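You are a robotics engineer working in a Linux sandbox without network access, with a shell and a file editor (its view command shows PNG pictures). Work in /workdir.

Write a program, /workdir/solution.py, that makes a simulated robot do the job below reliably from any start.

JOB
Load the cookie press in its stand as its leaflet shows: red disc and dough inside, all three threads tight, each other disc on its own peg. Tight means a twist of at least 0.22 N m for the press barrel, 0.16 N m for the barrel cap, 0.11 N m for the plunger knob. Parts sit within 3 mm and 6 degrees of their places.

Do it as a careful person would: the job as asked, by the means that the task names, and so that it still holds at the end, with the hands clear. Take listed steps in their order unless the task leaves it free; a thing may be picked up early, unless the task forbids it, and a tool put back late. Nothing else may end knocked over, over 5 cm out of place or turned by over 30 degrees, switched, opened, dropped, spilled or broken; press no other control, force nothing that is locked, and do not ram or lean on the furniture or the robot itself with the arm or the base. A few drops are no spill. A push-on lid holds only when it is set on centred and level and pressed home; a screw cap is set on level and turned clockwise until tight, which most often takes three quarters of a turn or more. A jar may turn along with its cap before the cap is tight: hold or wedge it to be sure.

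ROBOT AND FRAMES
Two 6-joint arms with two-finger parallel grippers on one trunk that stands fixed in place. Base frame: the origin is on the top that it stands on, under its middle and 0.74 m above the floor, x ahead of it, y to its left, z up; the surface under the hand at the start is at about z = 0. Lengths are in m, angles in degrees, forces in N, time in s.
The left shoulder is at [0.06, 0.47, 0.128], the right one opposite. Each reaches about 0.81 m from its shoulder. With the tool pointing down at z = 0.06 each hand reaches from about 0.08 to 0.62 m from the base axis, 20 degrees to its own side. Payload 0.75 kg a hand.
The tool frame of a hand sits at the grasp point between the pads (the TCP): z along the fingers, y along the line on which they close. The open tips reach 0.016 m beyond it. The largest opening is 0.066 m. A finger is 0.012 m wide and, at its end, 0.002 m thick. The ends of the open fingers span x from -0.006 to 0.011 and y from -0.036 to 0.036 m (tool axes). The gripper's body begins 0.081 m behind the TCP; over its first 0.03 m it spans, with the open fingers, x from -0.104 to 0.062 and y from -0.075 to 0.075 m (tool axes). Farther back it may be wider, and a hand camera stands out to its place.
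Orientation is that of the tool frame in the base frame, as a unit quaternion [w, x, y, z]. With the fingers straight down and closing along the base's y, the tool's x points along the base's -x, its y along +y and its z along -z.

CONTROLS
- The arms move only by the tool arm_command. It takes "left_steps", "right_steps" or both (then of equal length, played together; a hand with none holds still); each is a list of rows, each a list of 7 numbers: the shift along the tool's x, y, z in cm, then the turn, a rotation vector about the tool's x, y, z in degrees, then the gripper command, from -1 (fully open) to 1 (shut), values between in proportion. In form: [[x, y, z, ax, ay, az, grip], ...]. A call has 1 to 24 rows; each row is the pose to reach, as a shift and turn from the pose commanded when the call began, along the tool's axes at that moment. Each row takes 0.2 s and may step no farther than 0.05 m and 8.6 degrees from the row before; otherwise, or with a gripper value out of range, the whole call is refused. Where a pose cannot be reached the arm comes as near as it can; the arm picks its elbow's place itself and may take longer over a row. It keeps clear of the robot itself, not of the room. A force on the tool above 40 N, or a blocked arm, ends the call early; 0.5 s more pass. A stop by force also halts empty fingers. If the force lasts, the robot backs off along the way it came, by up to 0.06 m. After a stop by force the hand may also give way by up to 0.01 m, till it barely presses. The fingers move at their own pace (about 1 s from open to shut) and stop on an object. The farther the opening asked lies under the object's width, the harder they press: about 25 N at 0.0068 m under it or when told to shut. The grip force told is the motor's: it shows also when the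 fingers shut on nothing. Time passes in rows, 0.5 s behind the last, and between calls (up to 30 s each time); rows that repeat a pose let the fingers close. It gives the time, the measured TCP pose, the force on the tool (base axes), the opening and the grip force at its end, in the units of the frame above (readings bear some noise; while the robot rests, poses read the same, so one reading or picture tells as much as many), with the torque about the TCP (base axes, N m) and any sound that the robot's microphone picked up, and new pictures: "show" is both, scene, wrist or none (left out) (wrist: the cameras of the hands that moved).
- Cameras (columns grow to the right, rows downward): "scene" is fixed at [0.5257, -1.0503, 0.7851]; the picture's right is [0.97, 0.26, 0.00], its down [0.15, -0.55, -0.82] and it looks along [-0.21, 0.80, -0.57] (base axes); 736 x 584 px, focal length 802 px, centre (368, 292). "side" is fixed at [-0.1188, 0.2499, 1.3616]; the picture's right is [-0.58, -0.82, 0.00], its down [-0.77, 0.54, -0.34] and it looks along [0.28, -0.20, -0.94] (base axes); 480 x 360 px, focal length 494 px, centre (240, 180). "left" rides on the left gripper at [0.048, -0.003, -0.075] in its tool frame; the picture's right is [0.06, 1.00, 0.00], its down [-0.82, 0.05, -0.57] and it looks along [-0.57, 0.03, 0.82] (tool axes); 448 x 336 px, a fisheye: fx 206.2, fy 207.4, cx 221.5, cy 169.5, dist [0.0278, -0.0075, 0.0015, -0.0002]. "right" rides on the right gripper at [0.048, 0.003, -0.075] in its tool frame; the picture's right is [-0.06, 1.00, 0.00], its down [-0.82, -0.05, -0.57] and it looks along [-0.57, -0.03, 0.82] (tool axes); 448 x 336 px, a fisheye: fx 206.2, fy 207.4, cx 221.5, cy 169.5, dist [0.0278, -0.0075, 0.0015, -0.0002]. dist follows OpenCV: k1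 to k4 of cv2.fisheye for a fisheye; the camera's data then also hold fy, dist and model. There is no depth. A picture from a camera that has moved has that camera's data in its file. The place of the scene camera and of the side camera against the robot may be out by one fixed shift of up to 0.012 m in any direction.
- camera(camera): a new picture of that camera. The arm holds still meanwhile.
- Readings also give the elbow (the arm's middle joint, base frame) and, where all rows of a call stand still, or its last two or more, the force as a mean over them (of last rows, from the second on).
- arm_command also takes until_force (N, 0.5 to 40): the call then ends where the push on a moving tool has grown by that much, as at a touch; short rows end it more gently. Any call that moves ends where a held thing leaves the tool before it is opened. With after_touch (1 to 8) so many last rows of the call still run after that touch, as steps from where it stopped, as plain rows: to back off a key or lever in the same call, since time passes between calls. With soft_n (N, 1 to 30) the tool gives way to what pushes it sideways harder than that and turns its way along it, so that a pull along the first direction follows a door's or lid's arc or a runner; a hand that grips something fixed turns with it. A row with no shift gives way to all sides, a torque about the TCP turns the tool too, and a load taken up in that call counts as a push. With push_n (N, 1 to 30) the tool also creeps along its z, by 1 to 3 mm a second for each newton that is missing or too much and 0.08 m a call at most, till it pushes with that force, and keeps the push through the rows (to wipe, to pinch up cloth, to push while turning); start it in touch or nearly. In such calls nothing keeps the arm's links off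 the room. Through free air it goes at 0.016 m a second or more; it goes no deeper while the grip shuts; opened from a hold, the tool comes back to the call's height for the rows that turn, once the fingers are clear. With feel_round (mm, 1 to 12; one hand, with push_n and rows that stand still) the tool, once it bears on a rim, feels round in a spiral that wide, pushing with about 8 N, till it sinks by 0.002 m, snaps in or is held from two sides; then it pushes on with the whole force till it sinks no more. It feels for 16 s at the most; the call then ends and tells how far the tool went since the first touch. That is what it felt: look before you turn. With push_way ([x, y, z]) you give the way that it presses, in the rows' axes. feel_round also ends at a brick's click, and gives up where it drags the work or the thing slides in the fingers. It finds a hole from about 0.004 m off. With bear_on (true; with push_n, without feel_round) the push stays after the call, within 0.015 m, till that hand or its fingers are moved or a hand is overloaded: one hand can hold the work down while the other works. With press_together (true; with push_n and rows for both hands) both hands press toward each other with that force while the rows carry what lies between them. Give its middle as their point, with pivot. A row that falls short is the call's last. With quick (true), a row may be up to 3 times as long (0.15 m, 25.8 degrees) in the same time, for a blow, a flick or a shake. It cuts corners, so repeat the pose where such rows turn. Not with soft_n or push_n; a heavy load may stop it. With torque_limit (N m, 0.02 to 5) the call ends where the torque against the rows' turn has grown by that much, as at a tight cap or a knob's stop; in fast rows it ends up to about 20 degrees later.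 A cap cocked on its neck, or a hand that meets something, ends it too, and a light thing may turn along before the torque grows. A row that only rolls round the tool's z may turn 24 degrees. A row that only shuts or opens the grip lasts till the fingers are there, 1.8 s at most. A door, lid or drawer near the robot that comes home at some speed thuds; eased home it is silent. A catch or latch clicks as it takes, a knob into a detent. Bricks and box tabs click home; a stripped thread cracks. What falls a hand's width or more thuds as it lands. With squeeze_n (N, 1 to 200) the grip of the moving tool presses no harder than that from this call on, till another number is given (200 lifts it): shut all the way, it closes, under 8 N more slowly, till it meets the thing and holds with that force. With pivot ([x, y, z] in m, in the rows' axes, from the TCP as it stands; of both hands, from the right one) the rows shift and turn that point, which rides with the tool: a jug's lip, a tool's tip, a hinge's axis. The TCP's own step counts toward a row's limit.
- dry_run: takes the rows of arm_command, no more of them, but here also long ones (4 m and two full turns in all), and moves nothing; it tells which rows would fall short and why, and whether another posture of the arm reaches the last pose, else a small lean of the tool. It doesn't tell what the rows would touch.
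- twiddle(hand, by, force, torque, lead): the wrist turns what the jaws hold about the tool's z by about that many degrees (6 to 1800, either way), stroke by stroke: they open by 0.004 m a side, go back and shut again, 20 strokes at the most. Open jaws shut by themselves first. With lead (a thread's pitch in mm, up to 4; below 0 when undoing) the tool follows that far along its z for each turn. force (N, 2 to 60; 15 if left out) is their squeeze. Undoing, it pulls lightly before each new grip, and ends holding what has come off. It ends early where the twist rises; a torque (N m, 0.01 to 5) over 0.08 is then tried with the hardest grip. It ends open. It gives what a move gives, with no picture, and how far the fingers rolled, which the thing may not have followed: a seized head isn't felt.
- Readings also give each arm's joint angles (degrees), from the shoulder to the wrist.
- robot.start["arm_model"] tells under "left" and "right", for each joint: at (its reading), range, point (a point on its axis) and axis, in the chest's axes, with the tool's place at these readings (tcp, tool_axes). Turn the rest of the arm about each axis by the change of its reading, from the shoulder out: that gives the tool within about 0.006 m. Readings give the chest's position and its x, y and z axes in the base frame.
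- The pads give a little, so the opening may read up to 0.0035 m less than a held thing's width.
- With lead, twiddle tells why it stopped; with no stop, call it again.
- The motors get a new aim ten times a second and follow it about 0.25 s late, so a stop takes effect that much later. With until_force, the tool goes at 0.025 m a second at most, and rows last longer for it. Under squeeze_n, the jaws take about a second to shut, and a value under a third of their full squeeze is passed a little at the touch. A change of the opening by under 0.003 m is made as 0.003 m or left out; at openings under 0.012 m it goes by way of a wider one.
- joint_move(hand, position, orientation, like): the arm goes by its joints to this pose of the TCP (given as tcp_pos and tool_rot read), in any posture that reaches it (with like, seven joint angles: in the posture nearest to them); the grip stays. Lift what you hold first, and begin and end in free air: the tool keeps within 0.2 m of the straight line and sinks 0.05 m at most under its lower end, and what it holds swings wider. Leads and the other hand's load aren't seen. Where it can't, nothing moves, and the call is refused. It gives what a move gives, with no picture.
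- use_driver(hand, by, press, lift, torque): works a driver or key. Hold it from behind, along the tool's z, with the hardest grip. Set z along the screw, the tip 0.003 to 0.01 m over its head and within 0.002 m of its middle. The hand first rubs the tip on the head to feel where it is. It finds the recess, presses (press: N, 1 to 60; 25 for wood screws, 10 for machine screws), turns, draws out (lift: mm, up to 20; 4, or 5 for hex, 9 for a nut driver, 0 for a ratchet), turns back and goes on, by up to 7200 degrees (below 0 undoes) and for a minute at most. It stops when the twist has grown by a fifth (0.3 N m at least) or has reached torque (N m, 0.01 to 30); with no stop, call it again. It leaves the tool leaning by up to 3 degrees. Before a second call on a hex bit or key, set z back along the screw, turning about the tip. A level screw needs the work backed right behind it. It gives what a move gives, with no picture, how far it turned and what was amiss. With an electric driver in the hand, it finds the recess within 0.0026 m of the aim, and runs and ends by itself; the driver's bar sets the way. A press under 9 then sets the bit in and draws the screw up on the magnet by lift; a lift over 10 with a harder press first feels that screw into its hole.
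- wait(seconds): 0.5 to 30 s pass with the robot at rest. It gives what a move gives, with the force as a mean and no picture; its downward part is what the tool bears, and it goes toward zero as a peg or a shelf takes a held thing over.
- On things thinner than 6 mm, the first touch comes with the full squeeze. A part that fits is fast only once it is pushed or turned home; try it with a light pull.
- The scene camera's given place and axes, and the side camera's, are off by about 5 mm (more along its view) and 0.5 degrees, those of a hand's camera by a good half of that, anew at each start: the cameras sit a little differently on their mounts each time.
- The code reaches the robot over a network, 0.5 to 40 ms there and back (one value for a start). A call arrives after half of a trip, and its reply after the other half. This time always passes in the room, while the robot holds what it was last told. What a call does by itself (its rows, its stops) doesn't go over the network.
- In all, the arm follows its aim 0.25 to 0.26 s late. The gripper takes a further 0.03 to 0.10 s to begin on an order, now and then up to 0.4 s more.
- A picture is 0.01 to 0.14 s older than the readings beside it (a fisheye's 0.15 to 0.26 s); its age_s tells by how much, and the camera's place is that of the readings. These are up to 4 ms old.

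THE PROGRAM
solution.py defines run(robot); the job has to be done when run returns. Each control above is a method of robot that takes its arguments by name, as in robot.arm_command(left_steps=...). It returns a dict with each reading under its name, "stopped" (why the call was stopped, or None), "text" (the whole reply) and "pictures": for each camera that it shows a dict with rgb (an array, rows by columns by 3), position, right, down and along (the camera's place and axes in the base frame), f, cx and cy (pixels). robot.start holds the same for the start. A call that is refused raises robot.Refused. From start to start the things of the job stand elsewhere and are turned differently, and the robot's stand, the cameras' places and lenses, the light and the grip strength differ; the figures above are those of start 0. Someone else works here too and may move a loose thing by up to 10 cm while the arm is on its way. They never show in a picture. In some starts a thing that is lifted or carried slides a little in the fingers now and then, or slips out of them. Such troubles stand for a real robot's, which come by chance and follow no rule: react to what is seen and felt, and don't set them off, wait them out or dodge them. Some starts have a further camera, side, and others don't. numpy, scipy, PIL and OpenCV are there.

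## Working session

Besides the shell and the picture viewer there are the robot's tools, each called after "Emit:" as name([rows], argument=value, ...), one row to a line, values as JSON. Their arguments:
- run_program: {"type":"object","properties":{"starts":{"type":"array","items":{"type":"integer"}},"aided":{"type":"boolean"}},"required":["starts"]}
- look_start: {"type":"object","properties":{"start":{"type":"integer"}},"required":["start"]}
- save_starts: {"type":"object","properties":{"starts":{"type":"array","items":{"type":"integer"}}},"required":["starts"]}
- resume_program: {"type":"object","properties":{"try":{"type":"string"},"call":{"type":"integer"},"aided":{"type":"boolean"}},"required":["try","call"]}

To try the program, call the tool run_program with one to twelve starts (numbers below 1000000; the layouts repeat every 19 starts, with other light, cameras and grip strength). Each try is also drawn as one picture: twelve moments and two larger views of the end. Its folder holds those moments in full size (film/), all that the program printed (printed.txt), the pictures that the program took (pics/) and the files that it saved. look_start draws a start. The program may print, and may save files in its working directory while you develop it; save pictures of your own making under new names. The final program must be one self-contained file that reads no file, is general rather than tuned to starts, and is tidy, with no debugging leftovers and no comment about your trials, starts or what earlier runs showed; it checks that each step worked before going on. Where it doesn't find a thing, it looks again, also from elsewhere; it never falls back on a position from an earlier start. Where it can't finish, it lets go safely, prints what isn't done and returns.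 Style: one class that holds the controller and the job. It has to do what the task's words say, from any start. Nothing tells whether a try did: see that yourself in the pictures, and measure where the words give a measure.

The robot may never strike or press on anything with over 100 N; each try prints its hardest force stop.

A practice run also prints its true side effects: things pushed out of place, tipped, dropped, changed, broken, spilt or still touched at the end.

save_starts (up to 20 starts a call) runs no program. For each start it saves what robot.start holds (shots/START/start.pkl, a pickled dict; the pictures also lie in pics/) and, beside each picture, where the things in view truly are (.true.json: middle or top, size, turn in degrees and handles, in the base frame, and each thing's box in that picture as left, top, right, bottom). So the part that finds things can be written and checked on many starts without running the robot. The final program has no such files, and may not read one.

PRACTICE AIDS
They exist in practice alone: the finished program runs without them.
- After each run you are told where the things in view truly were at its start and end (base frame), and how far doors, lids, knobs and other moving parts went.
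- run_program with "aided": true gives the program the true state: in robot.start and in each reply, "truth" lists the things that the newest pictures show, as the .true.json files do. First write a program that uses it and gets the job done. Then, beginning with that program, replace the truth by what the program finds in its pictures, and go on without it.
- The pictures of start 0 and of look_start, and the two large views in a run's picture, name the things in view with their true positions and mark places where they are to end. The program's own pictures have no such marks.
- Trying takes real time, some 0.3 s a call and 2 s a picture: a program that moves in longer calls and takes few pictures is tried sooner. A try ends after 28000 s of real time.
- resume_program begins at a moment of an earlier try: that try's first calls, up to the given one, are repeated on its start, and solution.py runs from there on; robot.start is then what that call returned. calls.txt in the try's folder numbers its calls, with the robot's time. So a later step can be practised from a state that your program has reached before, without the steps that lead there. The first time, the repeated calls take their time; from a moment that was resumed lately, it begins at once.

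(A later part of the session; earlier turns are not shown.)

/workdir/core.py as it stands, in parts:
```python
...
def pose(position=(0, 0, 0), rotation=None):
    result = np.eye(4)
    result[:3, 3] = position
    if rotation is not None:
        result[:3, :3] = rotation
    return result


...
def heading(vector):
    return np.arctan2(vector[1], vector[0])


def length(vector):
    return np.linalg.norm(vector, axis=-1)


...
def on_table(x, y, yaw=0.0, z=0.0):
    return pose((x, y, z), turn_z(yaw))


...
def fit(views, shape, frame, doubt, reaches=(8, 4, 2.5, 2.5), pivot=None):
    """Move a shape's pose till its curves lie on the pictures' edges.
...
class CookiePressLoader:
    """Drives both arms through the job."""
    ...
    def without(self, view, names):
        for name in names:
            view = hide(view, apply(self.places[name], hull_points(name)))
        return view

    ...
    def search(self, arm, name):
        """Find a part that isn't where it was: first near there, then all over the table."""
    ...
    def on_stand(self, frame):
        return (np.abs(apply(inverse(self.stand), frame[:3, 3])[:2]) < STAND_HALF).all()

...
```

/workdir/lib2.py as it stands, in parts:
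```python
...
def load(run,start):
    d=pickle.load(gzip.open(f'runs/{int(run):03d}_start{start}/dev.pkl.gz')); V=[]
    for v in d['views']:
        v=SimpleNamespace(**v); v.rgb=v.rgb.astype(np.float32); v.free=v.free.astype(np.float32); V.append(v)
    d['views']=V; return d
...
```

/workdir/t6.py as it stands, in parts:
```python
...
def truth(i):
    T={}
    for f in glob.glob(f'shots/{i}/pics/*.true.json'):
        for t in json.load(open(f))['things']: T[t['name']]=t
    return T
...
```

View /workdir/v/a.png

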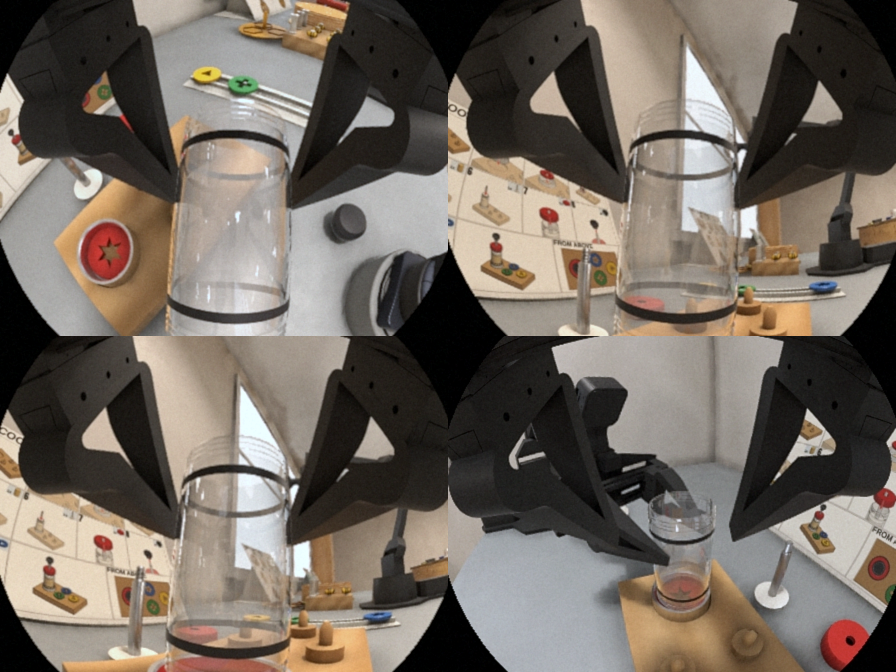

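```bash
cd /workdir && cat src/b_vision.py src/b_vision2.py; grep -n "stand True 0.68/106" -B6 -A10 runs/06[78]*/log.txt | cut -c1-200
```

```text
# ---------------------------------------------------------------- cameras

def project(view, points):
    """Pixels of points in a fisheye picture."""
    local = (points - view.pose[:3, 3]) @ view.pose[:3, :3]
    radius = np.hypot(local[..., 0], local[..., 1]) + 1e-12
    angle = np.arctan2(radius, local[..., 2])
    bent = angle * np.polyval(view.lens, np.minimum(angle, 1.6) ** 2)
    return view.centre + view.focal * local[..., :2] * (bent / radius)[..., None]


def sample(image, pixels):
    """Bilinear samples of an image at a two-dimensional array of pixels; zero outside it."""
    pixels = pixels.astype(np.float32)
    return cv2.remap(image, pixels[..., 0], pixels[..., 1], cv2.INTER_LINEAR)


def blurred(image, sigma):
    return cv2.GaussianBlur(image, (0, 0), sigma)


def open_pixels(view, tool, gap):
    """One where the picture shows the room, zero on the fingers and outside the lens's circle."""
    rows, columns = view.rgb.shape[:2]
    mask = np.zeros((rows, columns), np.uint8)
    cv2.circle(mask, tuple(int(c) for c in view.centre), int(1.1 * view.focal[0]), 1, -1)
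    corners = FINGER_OUTLINE + (0, gap / 2, 0)
    outline = np.linspace(corners, np.roll(corners, -1, 0), 8, axis=1).reshape(-1, 3)
    for side in (-1, 1):
        cv2.fillPoly(mask, [project(view, apply(tool, outline * (1, side, 1))).round().astype(np.int32)], 0)
    return cv2.erode(mask, np.ones((2 * view.margin + 1,) * 2, np.uint8)).astype(np.float32)


def balanced(rgb, free):
    """The picture with its greys made neutral."""
    rgb = rgb.astype(np.float32)
    pixels = rgb[::3, ::3][free[::3, ::3] > 0]
    greys = pixels[(np.ptp(pixels, axis=1) < 0.2 * pixels.max(1)) & (pixels.max(1) < 245) & (pixels.min(1) > 50)]
    if len(greys) < 200:
        return rgb
    tint = np.median(greys / greys.mean(1, keepdims=True), axis=0)
    return (rgb / tint).astype(np.float32)


def channel(view, name):
    """An image that is bright where the picture has the named colour; for "any", the picture itself."""
    r, g, b = view.rgb[..., 0], view.rgb[..., 1], view.rgb[..., 2]
    return {"light": lambda: (r + g + b) / 3, "dark": lambda: -(r + g + b) / 3, "wood": lambda: r - b,
            "red": lambda: r - 1.5 * g + 0.5 * b, "green": lambda: g - np.maximum(r, b), "blue": lambda: b - g,
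            "yellow": lambda: np.minimum(r, g) - b, "steel": lambda: b, "any": lambda: view.rgb}[name]()


def hide(view, points):
    """The same view with the outline of some points masked."""
    hull = cv2.convexHull(project(view, points).round().astype(np.int32))
    cover = cv2.dilate(cv2.fillConvexPoly(np.zeros_like(view.free), hull, 1), np.ones((5, 5)))
    return SimpleNamespace(**{**vars(view), "free": view.free * (1 - cover)})


def hull_points(name):
    """Points that enclose a part."""
    part = PARTS[name]
    profile = np.array(PROFILES[name]) / 1e3 if name in PROFILES else [(part.radius, 0), (part.radius, part.height)]
    return np.vstack([circle(radius, z, None, count=16).points for radius, z in profile])


def tint(view, colour, frame, radius):
    """How strongly a level circle has a colour, in the median."""
    pixels = project(view, apply(frame, circle(radius, 0, None, count=24).points))[None]
    return np.median(sample(channel(view, colour), pixels) / (sample(channel(view, "light"), pixels) + 10))


# ---------------------------------------------------------------- fitting shapes to edges
# A shape is a function from the eye's place in its own frame to the curves that show from
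# there. A curve runs so that its colour lies on the left, seen from the eye.

def curve(points, tangents, colour, weight=1.0):
    return SimpleNamespace(points=points, tangents=tangents, colour=colour, weight=weight)


def line(start, end, colour, weight=1.0, spacing=0.005):
    start, end = np.array(start, float), np.array(end, float)
    count = max(2, int(length(end - start) / spacing))
    points = start + (np.arange(count)[:, None] + 0.5) / count * (end - start)
    return curve(points, np.tile(end - start, (count, 1)), colour, weight)


def circle(radius, z, colour, inside=True, weight=1.0, centre=(0, 0), shown=None, count=60):
    """A circle seen from above, with its colour inside or outside; `shown` picks points by place and outward way."""
    angles = np.arange(count) * 2 * np.pi / count
    outward = np.c_[np.cos(angles), np.sin(angles), np.zeros(count)]
    points = radius * outward + (*centre, z)
    keep = shown(points, outward) if shown else slice(None)
    return curve(points[keep], np.cross(UP, outward)[keep] * (1 if inside else -1), colour, weight)


def outline(eye, profile, colour, weight=1.0):
    """The outline of a solid turned about z; its profile (radius, z in mm) runs from foot to top."""
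    profile = np.array([(0, profile[0][1]), *profile, (0, profile[-1][1])]) / 1e3
    normals = np.diff(profile, axis=0)[:, ::-1] * (1, -1)

    def facing(points, outward, k):
        return ((eye - points) * (normals[k, 0] * outward + normals[k, 1] * UP)).sum(1) > 0

    curves = [circle(*profile[k], colour, upper, weight, count=int(16 + 1600 * profile[k, 0]),
                     shown=lambda p, o: (facing(p, o, k) == upper) & (facing(p, o, k - 1) != upper))
              for k in range(1, len(profile) - 1) for upper in (True, False)]
    for low, high, normal in zip(profile[1:-2], profile[2:-1], normals[1:-1]):
        cosine = (low[0] - normal[1] / normal[0] * (eye[2] - low[1])) / (length(eye[:2]) + 1e-9)
        for side in (1, -1) if abs(cosine) < 1 else ():
            outward = turn_z(heading(eye) + side * np.arccos(cosine))[:, 0]
            ends = [radius * outward + z * UP for radius, z in (low, high)]
            curves.append(line(*ends[::side], colour, weight, 0.004))
    heights = np.linspace(0, profile[-1, 1], 30)
    radii = np.interp(heights, *profile[1:-1, ::-1].T, left=0)
    for each in curves:
        rays = (eye - each.points)[:, None]
        crossings = each.points[:, None] + rays * ((heights - each.points[:, 2:]) / (rays[..., 2] + 1e-9))[..., None]
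        bare = (length(crossings[..., :2]) > radii - 1e-4).all(1)
        each.points, each.tangents = each.points[bare], each.tangents[bare]
    return curves


def stand_shape(eye):
    corners = np.c_[STAND_HALF * [(-1, -1), (1, -1), (1, 1), (-1, 1)], np.full(4, STAND_TOP)]
    curves = []
    for start, end in zip(corners, np.roll(corners, -1, 0)):
        facing = (eye - start) @ np.cross(end - start, UP) / length(end - start) / length(eye)
        if not 0 < facing < 0.15:
            curves.append(line(start, end, "wood"))
        if facing > 0.15:
            curves.append(line(start * (1, 1, 0), end * (1, 1, 0), "wood", 0.2))
    curves.append(circle(WELL_RADIUS, STAND_TOP, "light", inside=False, centre=(WELL_X, 0), count=48))
    return curves + [circle(BOSS_RADIUS, BOSS_TOP, "light", weight=0.5, centre=peg, count=20) for peg in PEGS.values()]


def part_shape(name):
    """The edges by which a part is known."""
    def near(points, outward, eye):
        return ((eye - points) * outward).sum(1) > 0.3 * length(eye - points)

    def ring(eye):
        def past_rim(points, _):
            return length((points + (eye - points) * 0.0167 / (eye[2] - 0.0033))[:, :2]) < 0.026

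        return [circle(0.0301, 0.02, "steel"), circle(0.0272, 0.02, "steel", inside=False),
                circle(0.0204, 0.0033, "any", inside=False, shown=past_rim)]

    def barrel(eye):
        return [circle(0.0265, z + 0.0017 * way, "dark", way < 0, shown=lambda p, o: near(p, o, eye))
                for z in (0.018, 0.082) for way in (-1, 1)]

    def plunger(eye):
        return outline(eye, PROFILES["plunger"], "any") + [circle(0.0036, 0.0775, "any", shown=lambda p, o: near(p, o, eye), count=24)]

    def cap(eye):
        return outline(eye, PROFILES["cap"], "red") + [circle(0.0065, 0.017, "red", inside=False, count=16)]

    colour = {"dough": "wood", "knob": "dark"}.get(name, name)
    return {"ring": ring, "barrel": barrel, "plunger": plunger, "cap": cap}.get(name, lambda eye: outline(eye, PROFILES[name], colour))


def rod_shape(eye):
    """The sides of the plunger's rod, where they show against the cap."""
    return [curve(each.points, -each.tangents, "red") for each in outline(eye, [(5.8, 51), (5.8, 75.5)], "red")[-2:]]


def held_dough_shape(way, gap):
    """The dough between the pads: flattened to `gap` along a unit vector, and shaded by the hand."""
    share = max(0.99 - gap / (2 * PARTS["dough"].radius), 0)
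    return lambda eye: [curve(each.points - share * np.outer(each.points @ way, way), each.tangents, each.colour)
                        for each in outline(eye, PROFILES["dough"], "any")]


def find_edges(view, shape, frame, reach):
    """For each point of a shape: the strongest edge within `reach` pixels across its curve."""
    steps = np.arange(-reach - 1, reach + 1.01, 0.5)
    images, found = {}, []
    for each in shape(apply(inverse(frame), view.pose[:3, 3])):
        if not len(each.points):
            continue
        if each.colour not in images:
            images[each.colour] = blurred(channel(view, each.colour), max(0.5, reach / 10))
        pixels = project(view, apply(frame, each.points))
        along = project(view, apply(frame, each.points + 1e-4 * each.tangents)) - pixels
        along /= length(along)[:, None] + 1e-15
        across = along[:, ::-1] * (-1, 1)
        probes = pixels[:, None] + steps[:, None] * across[:, None]
        profile = sum(sample(images[each.colour], probes + k * along[:, None]) for k in (-1, 0, 1)) / 3
        slope = (profile[:, :-4] - profile[:, 4:]) / 2
        free = sample(view.free, probes)[:, 2:-2] > 0.99
        slope = (length(slope) / 2 if each.colour == "any" else slope) * free
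        peak = np.argmax(slope * np.exp(-0.5 * (steps[2:-2] / reach) ** 2), axis=1)
        inner = np.clip(peak, 1, slope.shape[1] - 2)
        before, top, after = (slope[np.arange(len(peak)), inner + k] for k in (-1, 0, 1))
        offset = steps[inner + 2] + np.clip(0.25 * (before - after) / np.minimum(before - 2 * top + after, -1e-6), -0.4, 0.4)
        visible = free[:, slope.shape[1] // 2] * each.weight
        strength = np.clip((top - 1.2) / 5, 0, 1) * (peak == inner) * (before > 0) * (after > 0)
        found.append((each.points, pixels + offset[:, None] * across, across, visible, strength))
    return [np.concatenate(column) for column in zip(*found)]


def fit(views, shape, frame, doubt, reaches=(8, 4, 2.5, 2.5), pivot=None):
    """Move a shape's pose till its curves lie on the pictures' edges.

    `doubt` is the spread of the first guess: three shifts and three turns in the frame `pivot`.
    `share` in the result is the part of the visible outline that fits.
    """
    pivot = pose(frame[:3, 3]) if pivot is None else pivot
    local = inverse(pivot) @ frame
    prior = 1 / np.asarray(doubt, float) ** 2
    x = np.zeros(6)
    for reach in reaches:
        edges = [(view, *find_edges(view, shape, pivot @ nudge(x) @ local, reach)) for view in views]
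        visible, strength = (np.concatenate([each[k] for each in edges]) for k in (4, 5))

        def misses(x):
            moved = pivot @ nudge(x) @ local
            return np.concatenate([((project(view, apply(moved, points)) - pixels) * across).sum(1)
                                   for view, points, pixels, across, _, _ in edges])

        miss = misses(x)
        slopes = np.stack([(misses(x + 1e-5 * e) - miss) / 1e-5 for e in np.eye(6)], axis=1)
        step = np.zeros(6)
        for scale in reach * np.array([0.8, 0.5, 0.3, 0.2, 0.2]):
            weights = visible * strength / (1 + ((miss + slopes @ step) / scale) ** 2) / (0.25 * reach) ** 2
            information = slopes.T @ (slopes * weights[:, None])
            step = -np.linalg.solve(information + np.diag(prior), slopes.T @ (weights * miss) + prior * x)
        x = x + step
    tolerance = 0.7 + 0.06 / min(length((view.pose - frame)[:3, 3]) for view in views)
    support = (visible * np.minimum(2 * strength, 1) * (np.abs(misses(x)) < tolerance)).sum()
    return SimpleNamespace(pose=pivot @ nudge(x) @ local, information=information, support=support,
                           share=support / max(visible.sum(), 1), visible=visible.sum())


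def shows(name, seen):
    """Whether a fit is good enough to be the part; one of the barrel's two bands alone is not."""
    return seen.visible > 8 and seen.share > (0.65 if name == "barrel" else 0.45)


# ---------------------------------------------------------------- searching the table

def table_grid(cell, z, bounds=TABLE):
    x, y = np.meshgrid(*(np.arange(bounds[0][k], bounds[1][k], cell) for k in (0, 1)))
    return np.stack([x, y, np.full(x.shape, z)], axis=-1)


def kernel_grid(cell, radius):
    steps = np.arange(-int(radius / cell), int(radius / cell) + 1) * cell
    return np.meshgrid(steps, steps)


def matched(image, kernel):
    return cv2.filter2D(image.astype(np.float32), -1, kernel.astype(np.float32), borderType=cv2.BORDER_CONSTANT)


def is_wood(rgb):
    r, g, b = rgb[..., 0], rgb[..., 1], rgb[..., 2]
    return (r - b > 0.3 * r + 4) & (g - b > 0.3 * (r - b)) & (g - b < 0.72 * (r - b))


def stand_guess(view):
    """The pose at which the stand's top covers the most wood in one picture, up to a half turn."""
    cell = 0.005
    grid = table_grid(cell, STAND_TOP)
    pixels = project(view, grid)
    wood = np.where(is_wood(sample(view.rgb, pixels)), 1.0, -1.0) * (sample(view.free, pixels) > 0.99)
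    x, y = kernel_grid(cell, 0.16)
    best, guess = -np.inf, None
    for yaw in np.arange(0, 180, 4) * DEG:
        beyond = np.maximum(np.abs(x * np.cos(yaw) + y * np.sin(yaw)) - STAND_HALF[0],
                            np.abs(y * np.cos(yaw) - x * np.sin(yaw)) - STAND_HALF[1])
        score = matched(wood, (beyond < 0) - 0.7 * ((beyond > 0) & (beyond < 0.02)))
        if score.max() > best:
            best, guess = score.max(), on_table(*grid.reshape(-1, 3)[score.argmax(), :2], yaw)
    return guess


def leaflet_shape(eye):
    foot = np.array([[0, LEAFLET_HALF_WIDTH, 0], [0, -LEAFLET_HALF_WIDTH, 0]])
    rise = 0.2 * np.array([LEAFLET_DEPTH, 0, LEAFLET_HEIGHT])
    return [line(foot[0], foot[1], "light", spacing=0.02), line(foot[0] + rise, foot[0], "light", spacing=0.012),
            line(foot[1], foot[1] + rise, "light", spacing=0.012)]


def likely_poses(views, shape, rest, yaws=(0,), bounds=TABLE, cell=0.002, count=4):
    """Where on the table the pictures agree best with a shape that rests in the pose `rest`, best first."""
    curves = shape(apply(inverse(rest), UP))
    marks = [(each.colour.replace("any", "light"), point, np.cross(UP, rest[:3, :3] @ tangent)) for each in curves
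             for point, tangent in zip(apply(rest, each.points), each.tangents)]
    marks = [mark for mark in marks if length(mark[2]) > 1e-6]
    marks = marks[::1 + len(marks) // 36]
    border = int(max(length(point[:2]) for _, point, _ in marks) / cell) + 3
    padded = bounds + border * cell * np.array([[-1], [1]])
    grid = table_grid(cell, 0, padded)[border:-border, border:-border]
    rows, columns = grid.shape[:2]
    scores, weights = np.zeros((len(yaws), rows, columns), np.float32), np.full((rows, columns), 0.05, np.float32)

    def window(image, shift):
        column, row = np.round(shift[:2] / cell).astype(int) + border
        return image[row:row + rows, column:column + columns]

    for view in views:
        planes = {}
        for colour, z in {(colour, round(point[2], 3)) for colour, point, _ in marks}:
            pixels = project(view, table_grid(cell, z, padded))
            image = sample(blurred(channel(view, colour), 0.6), pixels)
            planes[colour, z] = [cv2.Sobel(image, -1, *order, scale=1 / 8) * (sample(view.free, pixels) > 0.99)
                                 for order in ((1, 0), (0, 1))]
        weight = sample(view.free, project(view, grid + rest[2, 3] * UP)) * (0.3 / length(grid - view.pose[:3, 3])) ** 4
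        weights += weight
        for score, yaw in zip(scores, yaws):
            total = np.zeros((rows, columns), np.float32)
            for colour, point, inward in marks:
                way = turn_z(yaw) @ inward / length(inward)
                along_x, along_y = (window(image, turn_z(yaw) @ point) for image in planes[colour, round(point[2], 3)])
                across = cv2.addWeighted(along_x, way[0], along_y, way[1], 0)
                along = cv2.addWeighted(along_x, way[1], along_y, -way[0], 0)
                total += np.clip((across - np.abs(along)) / 4, 0, 1)
            score += weight * cv2.dilate(total, np.ones((3, 3))) / len(marks)
    scores /= weights
    poses = []
    for _ in range(count):
        turned, row, column = np.unravel_index(scores.argmax(), scores.shape)
        poses.append((scores.max(), on_table(*grid[row, column, :2], yaws[turned]) @ rest))
        scores[:, length(grid - grid[row, column]) < 0.02] = 0
    return poses
runs/068_start32/log.txt-126-  TRUTH ring [-1.  -1.2] z22 t0 y-61 | red [-1.  -1.2] z25 t0 y-36 | barrel [-1.  -1.2] z31 t0 y-80 | dough [-2.2 -2. ] z31 t0 y-122 | plunger [-1.  -1.2] z91 t0 y10 | cap
runs/068_start32/log.txt-127-== checkpoint cap_tight call 599 t=787.2
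runs/068_start32/log.txt-128- plan knob 0.46 left lean 20
runs/068_start32/log.txt-129-   [609] sight knob 0.93/53 0.93/53 err [-2.7  4.  -1.1] tilt 0.0
runs/068_start32/log.txt-130-   [613] sight knob 0.98/55 0.98/55 err [-2.9  4.2 -1. ] tilt 0.0
runs/068_start32/log.txt-131-   [619] held knob 0.98/55 0.97/39 change [ 1.  -0.5 -1.4] 0.8 err [-4.2  5.3  0.4] foot 58.9 tilt 0.8 0 F [0.1, -0.1, -3.1]
runs/068_start32/log.txt:132:   [624] stand True 0.68/106 err [-6.4  1.4  3.4] -0.0
runs/068_start32/log.txt-133-   [624] sight cap 0.90/92 0.90/92 err [-1.1  2.4 -0.6] tilt 0.4
runs/068_start32/log.txt-134-   [624] rod 0.75/12 [0. 0. 0.] err [-1.1  2.4  3.4]
runs/068_start32/log.txt-135-   [630] held knob 0.75/12 1.00/39 change [0.1 0.1 0.2] 0.1 err [-1.   3.2 -0.1] foot 196.4 tilt 0.3 1 F [1.2, -3.6, 1.4]
runs/068_start32/log.txt-136-   [630] moved? False 0.87/98 [ 5.8  1.4 -3.4]
runs/068_start32/log.txt-137-   [630] rod 1.00/12 [-0.1 -0.  -0. ] err [-1.2  2.4  3.4]
runs/068_start32/log.txt-138-   [636] held knob 1.00/12 1.00/39 change [-0.3  0.2 -0.2] 0.1 err [-1.6  3.2 -0.4] foot 180.1 tilt 0.2 1 F [0.6, 0.3, 0.4]
runs/068_start32/log.txt-139-   [640] rod 1.00/12 [-0.2 -0.1 -0. ] err [-1.4  2.3  3.4]
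runs/068_start32/log.txt-140-   [643] rod 1.00/12 [-0.2 -0.1 -0. ] err [-1.5  2.3  3.4]
runs/068_start32/log.txt-141-   [648] held knob 1.00/12 0.95/39 change [-0.1 -0.1  0. ] 0.2 err [-1.5  2.9  0.1] foot 195.6 tilt 0.7 0 F [0.8, -4.4, 1.4]
runs/068_start32/log.txt-142-   [648] moved? False 0.88/101 [ 5.7  1.3 -3. ]
```

```bash
cd /workdir && cat > t61.py <<'EOF'
from lib2 import *
import re
R={}
for run,start in((67,10),(67,12),(67,13),(67,15),(68,14),(68,17),(68,18),(68,32)):
    d=load(run,start); log=open(f'runs/{run:03d}_start{start}/log.txt').read()
    ns={int(n) for n in re.findall(r'\[(\d+)\] stand True',log)}
    c=CookiePressLoader.__new__(CookiePressLoader); E={}
    for v in d['views']:
        if v.n not in ns: continue
        c.stand=v.stand; c.places=v.places
        names=[n for n,F in v.places.items() if c.on_stand(F) and F[2,3]>.018 or n==v.held]
        w=c.without(v,names); level=on_table(*c.stand[:2,3],heading(c.stand[:,0]))
        T=np.r_[v.truth['press stand']['centre'][:2],0]
        for key,z,rs in(('old',.001,[(8,4,2.5,2.5)]),('z.3',.0003,[(8,4,2.5,2.5)]),('two',.001,[(3,2.5,2.5),(8,4,2.5,2.5)]),('two z.4',.0004,[(3,2.5,2.5),(8,4,2.5,2.5)]),('two z.1',.0001,[(3,2.5,2.5),(8,4,2.5,2.5)])):
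            f=max((fit([w],stand_shape,level,(.01,.01,z,.003,.003,.05),r) for r in rs),key=lambda e:e.support)
            E.setdefault(key,[]).append(np.r_[(f.pose[:3,3]-T)*1e3,f.share])
    for k,e in E.items():
        e=np.array(e); e[:,:2]-=np.median(e[:,:2],0); R.setdefault(k,[]).append(e)
for k,e in R.items():
    e=np.vstack(e); print(k,len(e),'xy',np.percentile(length(e[:,:2]),[50,90,99,100]),'z',np.percentile(abs(e[:,2]),[50,90,99,100]),'share',np.percentile(e[:,3],[0,1,10,50]))
EOF
python3 t61.py; sed -n 138,175p runs/068_start32/log.txt | cut -c1-220
```

```text
old 209 xy [0.69 2.08 5.32 5.8 ] z [0.22 0.66 2.66 4.89] share [0.65 0.77 0.85 0.92]
z.3 209 xy [0.67 1.92 2.61 3.22] z [0.07 0.34 0.63 0.8 ] share [0.76 0.78 0.85 0.92]
two 209 xy [0.66 1.99 2.64 3.14] z [0.21 0.62 0.94 1.04] share [0.77 0.79 0.85 0.92]
two z.4 209 xy [0.66 1.92 2.63 3.21] z [0.1  0.41 0.7  0.88] share [0.77 0.79 0.85 0.92]
two z.1 209 xy [0.7  1.84 2.59 3.26] z [0.01 0.07 0.19 0.22] share [0.76 0.79 0.85 0.92]
   [636] held knob 1.00/12 1.00/39 change [-0.3  0.2 -0.2] 0.1 err [-1.6  3.2 -0.4] foot 180.1 tilt 0.2 1 F [0.6, 0.3, 0.4]
   [640] rod 1.00/12 [-0.2 -0.1 -0. ] err [-1.4  2.3  3.4]
   [643] rod 1.00/12 [-0.2 -0.1 -0. ] err [-1.5  2.3  3.4]
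   [648] held knob 1.00/12 0.95/39 change [-0.1 -0.1  0. ] 0.2 err [-1.5  2.9  0.1] foot 195.6 tilt 0.7 0 F [0.8, -4.4, 1.4]
   [648] moved? False 0.88/101 [ 5.7  1.3 -3. ]
   [648] rod 1.00/12 [ 0.1  0.  -0. ] err [-1.4  2.3  3.4]
   [653] held knob 1.00/12 0.97/40 change [ 0.4 -0.4  0.1] 0.2 err [-1.6  3.4 -0.7] foot 179.8 tilt 0.6 1 F [-1.0, -0.6, 0.4]
   [657] rod 1.00/12 [-0.4 -0.1 -0. ] err [-0.8  2.2  3.4]
   [660] rod 1.00/12 [ 0.3  0.1 -0. ] err [-0.5  2.3  3.4]
   [665] held knob 1.00/12 0.97/40 change [-0.4  0.3 -0.1] 0.0 err [-1.8  3.  -0.1] foot 196.4 tilt 0.2 0 F [0.3, -4.5, 0.7]
   [665] moved? False 0.86/98 [ 5.6  1.7 -3.1]
   [665] rod 1.00/12 [-0.1 -0.  -0. ] err [-0.7  2.3  3.4]
   [672] held knob 1.00/12 1.00/39 change [ 0.3 -0.4  0. ] 0.1 err [-1.8  3.6  0. ] foot 180.5 tilt 0.6 1 F [0.6, -2.8, 3.0]
   [676] rod 1.00/12 [-0. -0. -0.] err [-0.7  2.3  3.4]
   [679] rod 1.00/12 [ 0.  0. -0.] err [-0.7  2.3  3.4]
   [684] held knob 1.00/12 1.00/39 change [ 0.1  0.5 -0.1] 0.1 err [-1.5  3.6  0.3] foot 194.8 tilt 0.0 1 F [0.2, -1.0, 1.3]
   [684] moved? False 0.84/101 [ 5.7  1.8 -3.2]
   [684] rod 1.00/12 [ 0.3  0.1 -0. ] err [-0.4  2.4  3.4]
   [693] held knob 1.00/12 1.00/39 change [-0.1 -0.   0.3] 0.1 err [-1.4  3.  -0.5] foot 179.0 tilt 0.2 1 F [1.0, -3.8, -0.2]
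   [697] rod 1.00/12 [-0.  0. -0.] err [-0.4  2.4  3.4]
   [700] rod 1.00/12 [-0.4 -0.2 -0. ] err [-0.8  2.2  3.4]
   [705] held knob 1.00/12 1.00/40 change [ 0.  -0.2 -0.2] 0.3 err [-1.1  3.6 -0.2] foot 196.3 tilt 0.7 1 F [0.0, -4.6, 1.8]
   [705] moved? False 0.82/98 [ 5.4  1.7 -3.1]
   [705] rod 1.00/12 [ 0.1  0.  -0. ] err [-0.7  2.3  3.4]
   [712] held knob 1.00/12 0.97/40 change [-0.4 -0.1 -0. ] 0.1 err [-1.8  2.9  0.1] foot 180.6 tilt 0.2 1 F [0.3, -2.3, 1.3]
   [716] rod 1.00/12 [ 0.  0. -0.] err [-0.7  2.3  3.4]
   [719] rod 1.00/12 [-0.1 -0.  -0. ] err [-0.8  2.3  3.4]
   [724] held knob 1.00/12 1.00/40 change [ 0.1 -0.1 -0. ] 0.0 err [-1.9  3.1 -0.4] foot 197.1 tilt 0.3 1 F [1.6, -4.4, 1.6]
   [724] moved? False 0.87/97 [ 5.5  1.4 -3. ]
   [724] rod 1.00/12 [ 0.1  0.  -0. ] err [-0.7  2.3  3.4]
   [731] held knob 1.00/12 1.00/39 change [ 0. -0. -0.] 0.2 err [-1.4  3.7 -0.4] foot 178.1 tilt 0.1 1 F [-1.4, 0.3, 1.2]
   [735] rod 1.00/12 [ 0.1  0.  -0. ] err [-1.6  2.3  3.4]
   [738] rod 1.00/12 [-0.2 -0.1 -0. ] err [-1.8  2.3  3.4]
   [743] held knob 1.00/12 1.00/39 change [-0.1  0.3 -0.1] 0.1 err [-1.5  3.6  0.2] foot 196.7 tilt 0.1 1 F [1.0, -4.1, 1.3]
   [743] moved? False 0.87/96 [ 5.8  1.5 -3. ]
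   [743] rod 1.00/12 [ 0.2  0.1 -0. ] err [-1.5  2.3  3.4]
   [751] held knob 1.00/12 1.00/39 change [ 0.1 -0.2 -0. ] 0.1 err [-1.7  3.5 -0.5] foot 180.0 tilt 0.5 1 F [0.0, -2.6, 2.2]
   [755] rod 1.00/12 [-0.1 -0.  -0. ] err [-1.7  2.3  3.4]
```

```bash
cd /workdir && for f in runs/06[78]_start*/log.txt; do echo $f; python3 - $f <<'EOF'
import sys,re
L=open(sys.argv[1]).read().split('\n'); cur=None; S={}
for l in L:
    m=re.search(r'stroke (-?\d+) (\w+) wind (\w+) .*gf ([\d.]+) ([\d.]+)\s+TRUTH (\w+) .*? z(\d+)',l)
    if m: S.setdefault(m.group(6),[]).append((int(m.group(1)),m.group(2)[0],m.group(3)[0],m.group(4),m.group(7)))
for n,s in S.items(): print('  ',n,sum(x[0] for x in s),'gf',s[0][3],' '.join(f'{x[2]}{x[0]}{"!" if x[1]=="T" else ""}' for x in s[:26]),'z',s[-1][4])
EOF
done; grep -h "wind knob" runs/068_start*/log.txt | cut -c1-250
```

```text
runs/067_start10/log.txt
   barrel 547 gf 30.4 r90 r90 r90 r91 r91 r76 w19! z 31
   cap 536 gf 30.6 r320 r207 w9! z 119
   knob 2364 gf 30.8 r170 r170 r170 r170 r170 r170 r170 r170 r170 r170 r170 r170 r107 w18! p99 p100 z 169
runs/067_start12/log.txt
   barrel 545 gf 33.2 r90 r90 r90 r90 r90 r79 w16! z 31
   cap 541 gf 32.5 r319 r207 w15! z 119
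   knob 2357 gf 32.8 r170 r170 r170 r170 r170 r170 r170 r170 r170 r170 r170 r170 r109 w10! p99 p99 z 169
runs/067_start13/log.txt
   barrel 544 gf 31.7 r90 r90 r90 r89 r89 r80 w16! z 31
runs/067_start15/log.txt
   barrel 544 gf 33.0 r100 r99 r100 r99 r99 r31 w16! z 31
   cap 540 gf 33.7 r320 r207 w13! z 119
   knob 2358 gf 33.0 r170 r170 r170 r170 r170 r170 r170 r170 r170 r170 r170 r170 r109 w10! p100 p99 z 169
runs/068_start14/log.txt
   barrel 543 gf 32.8 r90 r90 r90 r90 r90 r78 w15! z 31
   cap 540 gf 32.7 r320 r207 w13! z 119
   knob 2363 gf 32.9 r170 r170 r170 r170 r170 r170 r170 r170 r170 r170 r170 r170 r109 w15! p100 p99 z 169
runs/068_start17/log.txt
   barrel 543 gf 32.9 r89 r89 r89 r90 r89 r81 w16! z 31
   cap 541 gf 33.1 r320 r207 w14! z 119
   knob 2360 gf 33.2 r170 r170 r170 r170 r170 r170 r170 r170 r170 r170 r170 r170 r108 w14! p99 p99 z 169
runs/068_start18/log.txt
   barrel 2828 gf 27.3 r110 r110 r110 r110 r89 w99 w100 w100 w100 w80 w80 w80 w80 w80 w100 w100 w100 w100 w100 w100 w100 w100 w100 w100 w100 w100 z 31
runs/068_start32/log.txt
   barrel 544 gf 32.4 r89 r89 r90 r90 r90 r80 w16! z 31
   cap 540 gf 33.1 r320 r206 w14! z 119
   knob 2357 gf 33.1 r170 r170 r170 r170 r170 r170 r170 r170 r170 r170 r170 r170 r110 w10! p99 p98 z 169
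   wind knob True M [12, 9, 14, 12] H [5, 7, 8, 10] F [0, 2]
   wind knob False M [4, 2, 15, 7, 4, 8, 8, 7, 5, 12, 13, 12, 9, 14, 15, 11, 14, 10, 7, 16, 13, 12, 12, 9, 11, 4] H [3, 5, 1, 6, 2] F [9, 8, 13, 15, 13, 13, 14, 16, 14]
   wind knob False M [13, 15, 8, 11, 13, 14, 11, 11, 15, 18, 9, 12, 12, 12, 13, 12, 13, 15, 13, 17, 13, 7, 10, 14, 8, 11] H [10, 2, 9, 8, 6] F [2, 6, 9, 14, 12, 15, 16, 17, 19]
   wind knob True M [13, 13, 18, 18] H [11, 12, 18, 22] F [2, 2]
   wind knob False M [14, 17, 16, 17, 22, 24, 28, 28, 16, 15, 16, 26, 24, 18, 16, 20, 19, 19, 18, 13, 22, 18, 20, 15, 10, 22] H [21, 16, 10, 9, 16] F [12, 12, 4, 12, 16, 15, 16, 15, 16]
   wind knob False M [24, 28, 20, 16, 26, 37, 26, 22, 13, 25, 25, 19, 13, 17, 25, 20, 18, 13, 18, 22, 22, 13, 13, 22, 24, 17] H [14, 11, 20, 24, 17] F [6, 13, 12, 16, 17, 17, 18, 19, 21]
   wind knob True M [11, 17, 17] H [10, 21, 17] F [2]
   wind knob False M [17, 13, 18, 13, 13, 14, 17, 12, 14, 18, 16, 16, 10, 17, 12, 9, 8, 16, 9, 13, 9, 8, 10, 18, 10, 10] H [1, 5, 17, 11, 14] F [7, 12, 9, 14, 14, 16, 16, 18, 17]
   wind knob False M [11, 17, 21, 19, 10, 24, 17, 20, 19, 13, 9, 14, 15, 11, 12, 14, 16, 15, 9, 6, 15, 10, 16, 8, 12, 33] H [4, 12, 6, 8, 26] F [13, 12, 17, 19, 22, 21, 20, 27, 24]
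```

```bash
cd /workdir && cat t46.py; for f in runs/06[78]_start*/log.txt; do echo $f; grep "stroke.*TRUTH knob" $f | tail -4 | python3 -c "
import sys,re
for l in sys.stdin:
    y=re.findall(r' y(-?\d+)',l); m=re.search(r'stroke (-?\d+) (\w+) wind (\w+)',l); print('   ',m.groups(),y,(int(y[1])-int(y[0]))%360)
"; grep -B1 "checkpoint knob call" $f | head -1 | python3 -c "
import sys,re
for l in sys.stdin:
    p=int(re.search(r'plunger [^|]* y(-?\d+)',l).group(1)); k=int(re.search(r'knob [^|]* y(-?\d+)',l).group(1)); print('    at latch',(p-k)%360)
"; done
```

```text
import re,sys,glob
for f in sys.argv[1:]:
    L=open(f'runs/{f}/log.txt').read().split('\n'); print('==',f)
    for part,base in (('barrel','ring'),('cap','barrel'),('knob','plunger')):
        out=[]; r0=None; last=None
        for l in L:
            k=re.search(part+r' \[[^]]*\] z(\d+) t(\d+) y(-?\d+)',l); p=re.search(base+r' \[[^]]*\] z(\d+) t\d+ y(-?\d+)',l)
            if k and p and 'TRUTH' in l:
                rel=(int(p[2])-int(k[3]))%360; s=re.search(r'stroke (\S+) (\S+).*Mz (\S+)',l)
                if r0 is None: r0=rel
                x=(rel-r0-(0 if part=='knob' else 180)+180)%360-180
                if abs(x)<45 and x!=last: out.append(f"{x}"+(f'(M{s[3]})' if s else ''))
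                last=x
        print('  ',part,' '.join(out[:14]))
runs/067_start10/log.txt
    ('107', 'False', 'run') ['-100', '-172'] 288
    ('18', 'True', 'wind') ['-119', '178'] 297
    ('99', 'False', 'push') ['143', '87'] 304
    ('100', 'False', 'push') ['44', '-12'] 304
    at latch 304
runs/067_start12/log.txt
    ('109', 'False', 'run') ['-19', '53'] 72
    ('10', 'True', 'wind') ['-30', '48'] 78
    ('99', 'False', 'push') ['-129', '-46'] 83
    ('99', 'False', 'push') ['131', '-146'] 83
    at latch 83
runs/067_start13/log.txt
runs/067_start15/log.txt
    ('109', 'False', 'run') ['-153', '-32'] 121
    ('10', 'True', 'wind') ['-164', '-35'] 129
    ('100', 'False', 'push') ['96', '-129'] 135
    ('99', 'False', 'push') ['-2', '134'] 136
    at latch 136
runs/068_start14/log.txt
    ('109', 'False', 'run') ['-17', '-176'] 201
    ('15', 'True', 'wind') ['-33', '178'] 211
    ('100', 'False', 'push') ['-127', '97'] 224
    ('99', 'False', 'push') ['135', '-2'] 223
    at latch 223
runs/068_start17/log.txt
    ('108', 'False', 'run') ['-167', '47'] 214
    ('14', 'True', 'wind') ['178', '45'] 227
    ('99', 'False', 'push') ['83', '-46'] 231
    ('99', 'False', 'push') ['-17', '-145'] 232
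    at latch 232
runs/068_start18/log.txt
runs/068_start32/log.txt
    ('110', 'False', 'run') ['102', '6'] 264
    ('10', 'True', 'wind') ['91', '4'] 273
    ('99', 'False', 'push') ['-8', '-89'] 279
    ('98', 'False', 'push') ['-108', '172'] 280
    at latch 280
```

```bash
cd /workdir && python3 t46.py 067_start10 067_start12 067_start15 068_start14 068_start17 068_start32; grep -h "wind barrel True\|wind cap True" runs/06[78]*/log.txt | cut -c1-120
```

```text
== 067_start10
   barrel -1(M0.0) -14(M0.04) 1(M0.69) 2 1 2 1
   cap -14(M0.21) -5(M0.33)
   knob 0 -21(M0.06) -41(M0.03) -16(M0.12) -7(M0.17) 0(M0.13)
== 067_start12
   barrel -1(M0.06) -12(M0.02) 1(M0.62) 4
   cap -14(M0.19) 1(M0.65)
   knob 0 -19(M0.08) -39(M0.04) -11(M0.15) -5(M0.18) 0(M0.13) 1
== 067_start15
   barrel 19(M0.02) -41(M0.05) -10(M0.04) 6(M0.59) 5 6 5 6 5
   cap -13(M0.22) 0(M0.31)
   knob 0 -21(M0.03) -42(M0.03) -15(M0.14) -7(M0.17) -1(M0.12) 0(M0.15)
== 068_start14
   barrel 0(M0.02) -13(M0.02) 1(M0.7) 0 2 1
   cap -16(M0.21) -3(M0.33)
   knob 0 -26(M0.03) -22(M0.08) -12(M0.12) 1(M0.04) 0(M0.11)
== 068_start17
   barrel -1(M0.06) -11(M0.07) 2(M0.75) 3 0
   cap -14(M0.19) 0(M0.78) -1 0
   knob 0 -23(M0.03) -18(M0.13) -5(M0.18) -1(M0.22) 0(M0.17)
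== 068_start32
   barrel -1(M0.05) -8(M0.05) 4(M0.65) 5 6
   cap -13(M0.21) 0(M0.32)
   knob 0 -23(M0.01) -44(M0.03) -16(M0.13) -7(M0.17) -1(M0.1) 0(M0.33)
   wind barrel True M [3, 10, 2, 29, 50, 69] H [0, 0, 20, 44, 57] F [1, 0]
   wind cap True M [27, 31, 33] H [28, 30, 32] F [6]
   wind barrel True M [4, 5, 26, 57, 62] H [4, 1, 19, 41, 66] F [3, 2]
   wind cap True M [23, 27, 30, 30, 65] H [18, 26, 28, 28, 54] F [8, 4]
   wind barrel True M [3, 7, 30, 54, 55] H [7, 4, 32, 58, 56] F [0, 5]
   wind barrel True M [7, 5, 12, 41, 59] H [4, 5, 12, 33, 50] F [1, 4]
   wind cap True M [23, 28, 33, 31] H [26, 27, 27, 35] F [8, 10]
   wind barrel True M [9, 6, 14, 46, 70] H [3, 0, 15, 43, 66] F [-1, 2]
   wind cap True M [16, 26, 32, 33] H [16, 25, 28, 23] F [6, 6]
   wind barrel True M [4, 3, 27, 60, 75] H [3, 3, 17, 48, 59] F [1, 8]
   wind cap True M [18, 30, 30, 29, 78] H [14, 25, 29, 25, 76] F [10, 1]
   wind barrel True M [3, 9, 36, 50, 65] H [4, 14, 29, 52, 56] F [1, 10]
   wind cap True M [24, 31, 34, 32] H [21, 29, 29, 31] F [0, 2]
```

```bash
cd /workdir && grep -h "seated? knob\|seated? cap\|seated? plunger" runs/06[78]*/log.txt | cut -c1-130; sed -n 175,215p runs/068_start32/log.txt | cut -c1-200
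```

```text
   [515] seated? plunger True 0.75/112[ 1.4  1.8 -1.3]t0.5 0.75/112[ 1.2  1.6 -1.1]t0.6
   [572] seated? cap True 0.90/91[ 0.7  0.4 -1.8]t0.2 0.90/92[ 0.7  0.5 -1.8]t0.9
   [712] seated? knob True 1.00/57[ 2.5 -1.3 -0.9]t0.1 1.00/57[ 2.1 -1.2 -1. ]t1.3
   [529] seated? plunger True 0.81/109[-1.3  2.1 -1.5]t0.1 0.79/109[-1.4  2.1 -1.3]t0.4
   [578] seated? cap True 0.89/91[-0.6  1.3 -2.3]t0.1 0.89/91[-0.7  1.2 -2.1]t0.5
   [721] seated? knob True 0.98/58[ 1.  -1.5 -0.5]t0.1 1.00/58[ 0.7 -1.3 -0.6]t1.8
   [517] seated? plunger True 0.82/109[-1.6  0.3 -1.5]t0.4 0.83/109[-1.6  0.  -1. ]t0.8
   [595] seated? cap True 0.91/92[-1.4  0.6 -1.8]t0.2 0.91/92[-1.3  0.6 -1.9]t0.9
   [543] seated? plunger True 0.64/111[ 0.4 -1.  -1.3]t0.1 0.74/108[ 0.9 -1.9 -2.6]t3.0
   [593] seated? cap True 0.87/91[-0.5 -1.1 -2. ]t0.0 0.87/91[-0.5 -1.1 -2. ]t0.1
   [780] seated? knob True 1.00/58[-0.2 -0.6 -0.1]t0.0 1.00/58[-0.2 -0.6 -0.1]t0.1
   [478] seated? plunger True 0.67/114[0.3 0.3 0.8]t0.4 0.67/113[ 1.1 -3.2 -3.1]t3.2
   [532] seated? cap True 0.90/91[-0.5  0.4 -2.3]t0.0 0.90/91[-0.5  0.3 -2.3]t0.2
   [661] seated? knob True 0.91/58[-1.3 -0.2 -1.1]t0.1 0.91/57[-1.  -0.4 -1.1]t1.1
   [579] seated? plunger True 0.71/112[ 0.3 -0.8 -1. ]t0.3 0.75/106[ 1.  -1.8 -2.4]t3.1
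   [675] seated? cap True 0.87/92[ 0.4 -0.5 -2. ]t0.1 0.87/92[ 0.6 -0.7 -2.2]t0.7
   [850] seated? knob True 1.00/57[-1.7 -1.  -0.3]t0.1 1.00/57[-1.6 -0.7 -0.3]t1.0
   [463] seated? plunger True 0.73/112[-0.7  1.2 -2.3]t0.2 0.72/109[-1.   0.4 -1.5]t0.7
   [527] seated? cap True 0.89/91[ 0.7 -0.7 -2.2]t0.0 0.89/91[ 0.7 -0.7 -2.2]t0.3
   [821] seated? knob False 1.00/57[-5.2  0.3 -0.7]t0.1 1.00/60[-4.5  0.1 -0.8]t2.0
   [824] seated? knob False 1.00/59[-4.9 -0.8 -1.8]t0.1 0.96/57[-3.8 -0.5 -2. ]t3.1
   [875] seated? knob True 1.00/57[-2.2 -0.4 -0.8]t0.1 1.00/57[-1.9 -0.5 -0.8]t1.0
   [755] rod 1.00/12 [-0.1 -0.  -0. ] err [-1.7  2.3  3.4]
   [758] rod 1.00/12 [ 0.1  0.1 -0. ] err [-1.5  2.4  3.4]
   [763] held knob 1.00/12 0.97/40 change [0.8 0.  2.2] 0.3 err [-1.5  3.8 -0.2] foot 189.3 tilt 0.5 0 F [1.8, -4.5, 0.2]
   [763] moved? False 0.84/101 [ 5.9  1.5 -3.3]
   [763] rod 1.00/12 [ 0.1  0.1 -0. ] err [-1.4  2.4  3.4]
   [769] held knob 1.00/12 1.00/40 change [ 0.   0.2 -0. ] 0.1 err [-1.7  3.3  0.5] foot 178.0 tilt 0.2 1 F [0.7, -2.9, 1.5]
   [773] rod 1.00/12 [ 0.  0. -0.] err [-1.4  2.4  3.4]
   [776] rod 1.00/12 [ 0.2  0.1 -0. ] err [-1.2  2.5  3.4]
   [781] held knob 1.00/12 1.00/40 change [-0.1 -0.1  0.1] 0.0 err [-1.3  3.6  0.2] foot 197.7 tilt 0.3 1 F [-0.1, 2.0, -0.6]
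   [781] moved? False 0.88/96 [ 5.4  1.6 -3.2]
   [781] rod 1.00/12 [-0.2 -0.  -0. ] err [-1.4  2.5  3.4]
   [790] held knob 1.00/12 0.98/41 change [ 0.9 -0.1  2. ] 0.4 err [-1.8  3.4 -0.3] foot 177.2 tilt 0.4 1 F [1.2, -2.5, 2.3]
   [794] rod 1.00/12 [-0.  0. -0.] err [-1.4  2.5  3.4]
   [797] rod 1.00/12 [-0.1 -0.  -0. ] err [-1.5  2.4  3.4]
   [802] held knob 1.00/12 0.95/41 change [ 0.1 -0.3  0.1] 0.1 err [-1.7  3.9 -0.3] foot 193.2 tilt 0.1 1 F [-0.1, -1.7, 0.7]
   [802] moved? False 0.86/97 [ 5.1  1.8 -3.4]
   [802] rod 1.00/12 [-0.2 -0.1 -0. ] err [-1.7  2.4  3.4]
   [807] held knob 1.00/12 0.90/42 change [0.8 0.2 1.9] 0.7 err [-1.4  3.4  0.5] foot 177.0 tilt 0.6 1 F [0.0, 0.6, 3.1]
   [811] rod 1.00/12 [ 1.2  0.4 -0. ] err [ -1.5   1.8 -11.6]
   [814] rod 1.00/12 [-2.  -0.7 -0. ] err [ -1.4   2.  -13.6]
   [821] stand True 0.80/115 err [-0.9  3.   0.3] 0.7
   [821] seated? knob False 1.00/57[-5.2  0.3 -0.7]t0.1 1.00/60[-4.5  0.1 -0.8]t2.0
   [824] stand True 0.71/79 err [-1.2  2.5  0.9] 0.6
   [824] seated? knob False 1.00/59[-4.9 -0.8 -1.8]t0.1 0.96/57[-3.8 -0.5 -2. ]t3.1
Trying again: the knob part does not sit in its place.
 plan knob 0.02 right lean 30
   [835] sight knob 0.85/53 0.85/53 err [-0.4  3.3 -0. ] tilt 0.1
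   [839] sight knob 0.95/55 0.96/55 err [-0.7  2.5  0.2] tilt 0.1
   [847] held knob 0.96/55 1.00/44 change [ 0.1 -0.2  0.7] 0.2 err [-1.   2.6 -0.8] foot 231.7 tilt 1.0 1 F [-0.2, -1.2, -1.7]
   [851] stand True 0.95/84 err [-1.4  2.5  0. ] 0.7
   [851] sight cap 0.91/93 0.91/93 err [-2.2  2.2 -1.8] tilt 0.6
   [851] rod 0.98/12 [-0.1 -0.3  0. ] err [-1.2  1.9  0. ]
   [857] held knob 0.98/12 0.98/44 change [-0. -0. -0.] 0.0 err [-1.3  1.7 -0.4] foot 192.1 tilt 0.3 1 F [0.4, 1.0, 0.5]
   [857] moved? False 0.86/80 [1.2 0.7 0.2]
   [857] rod 1.00/12 [ 0.1 -0.   0. ] err [-1.2  1.9  0. ]
   [861] held knob 1.00/12 1.00/45 change [ 0.1 -0.2  0.2] 0.1 err [-1.8  2.1 -0.3] foot 176.2 tilt 0.3 0 F [0.3, 0.3, 3.2]
   [865] rod 0.92/12 [-0.9  0.3 -0. ] err [ -1.1   1.1 -16. ]
   [868] rod 0.92/12 [ 2.9 -0.7  0. ] err [ -1.1   2.4 -16. ]
   [875] stand True 0.84/77 err [ 0.2  3.5 -0. ] 0.7
   [875] seated? knob True 1.00/57[-2.2 -0.4 -0.8]t0.1 1.00/57[-1.9 -0.5 -0.8]t1.0
  TRUTH ring [ 0.1 -0.4] z22 t0 y-59 | red [ 0.1 -0.4] z25 t0 y-34 | barrel [ 0.1 -0.4] z31 t0 y-78 | dough [-0.1 -1.4] z31 t0 y-119 | plunger [ 0.1 -0.4] z91 t0 y12 | cap [ 0.1 -0.4] z119 t0 y-41 | k
```

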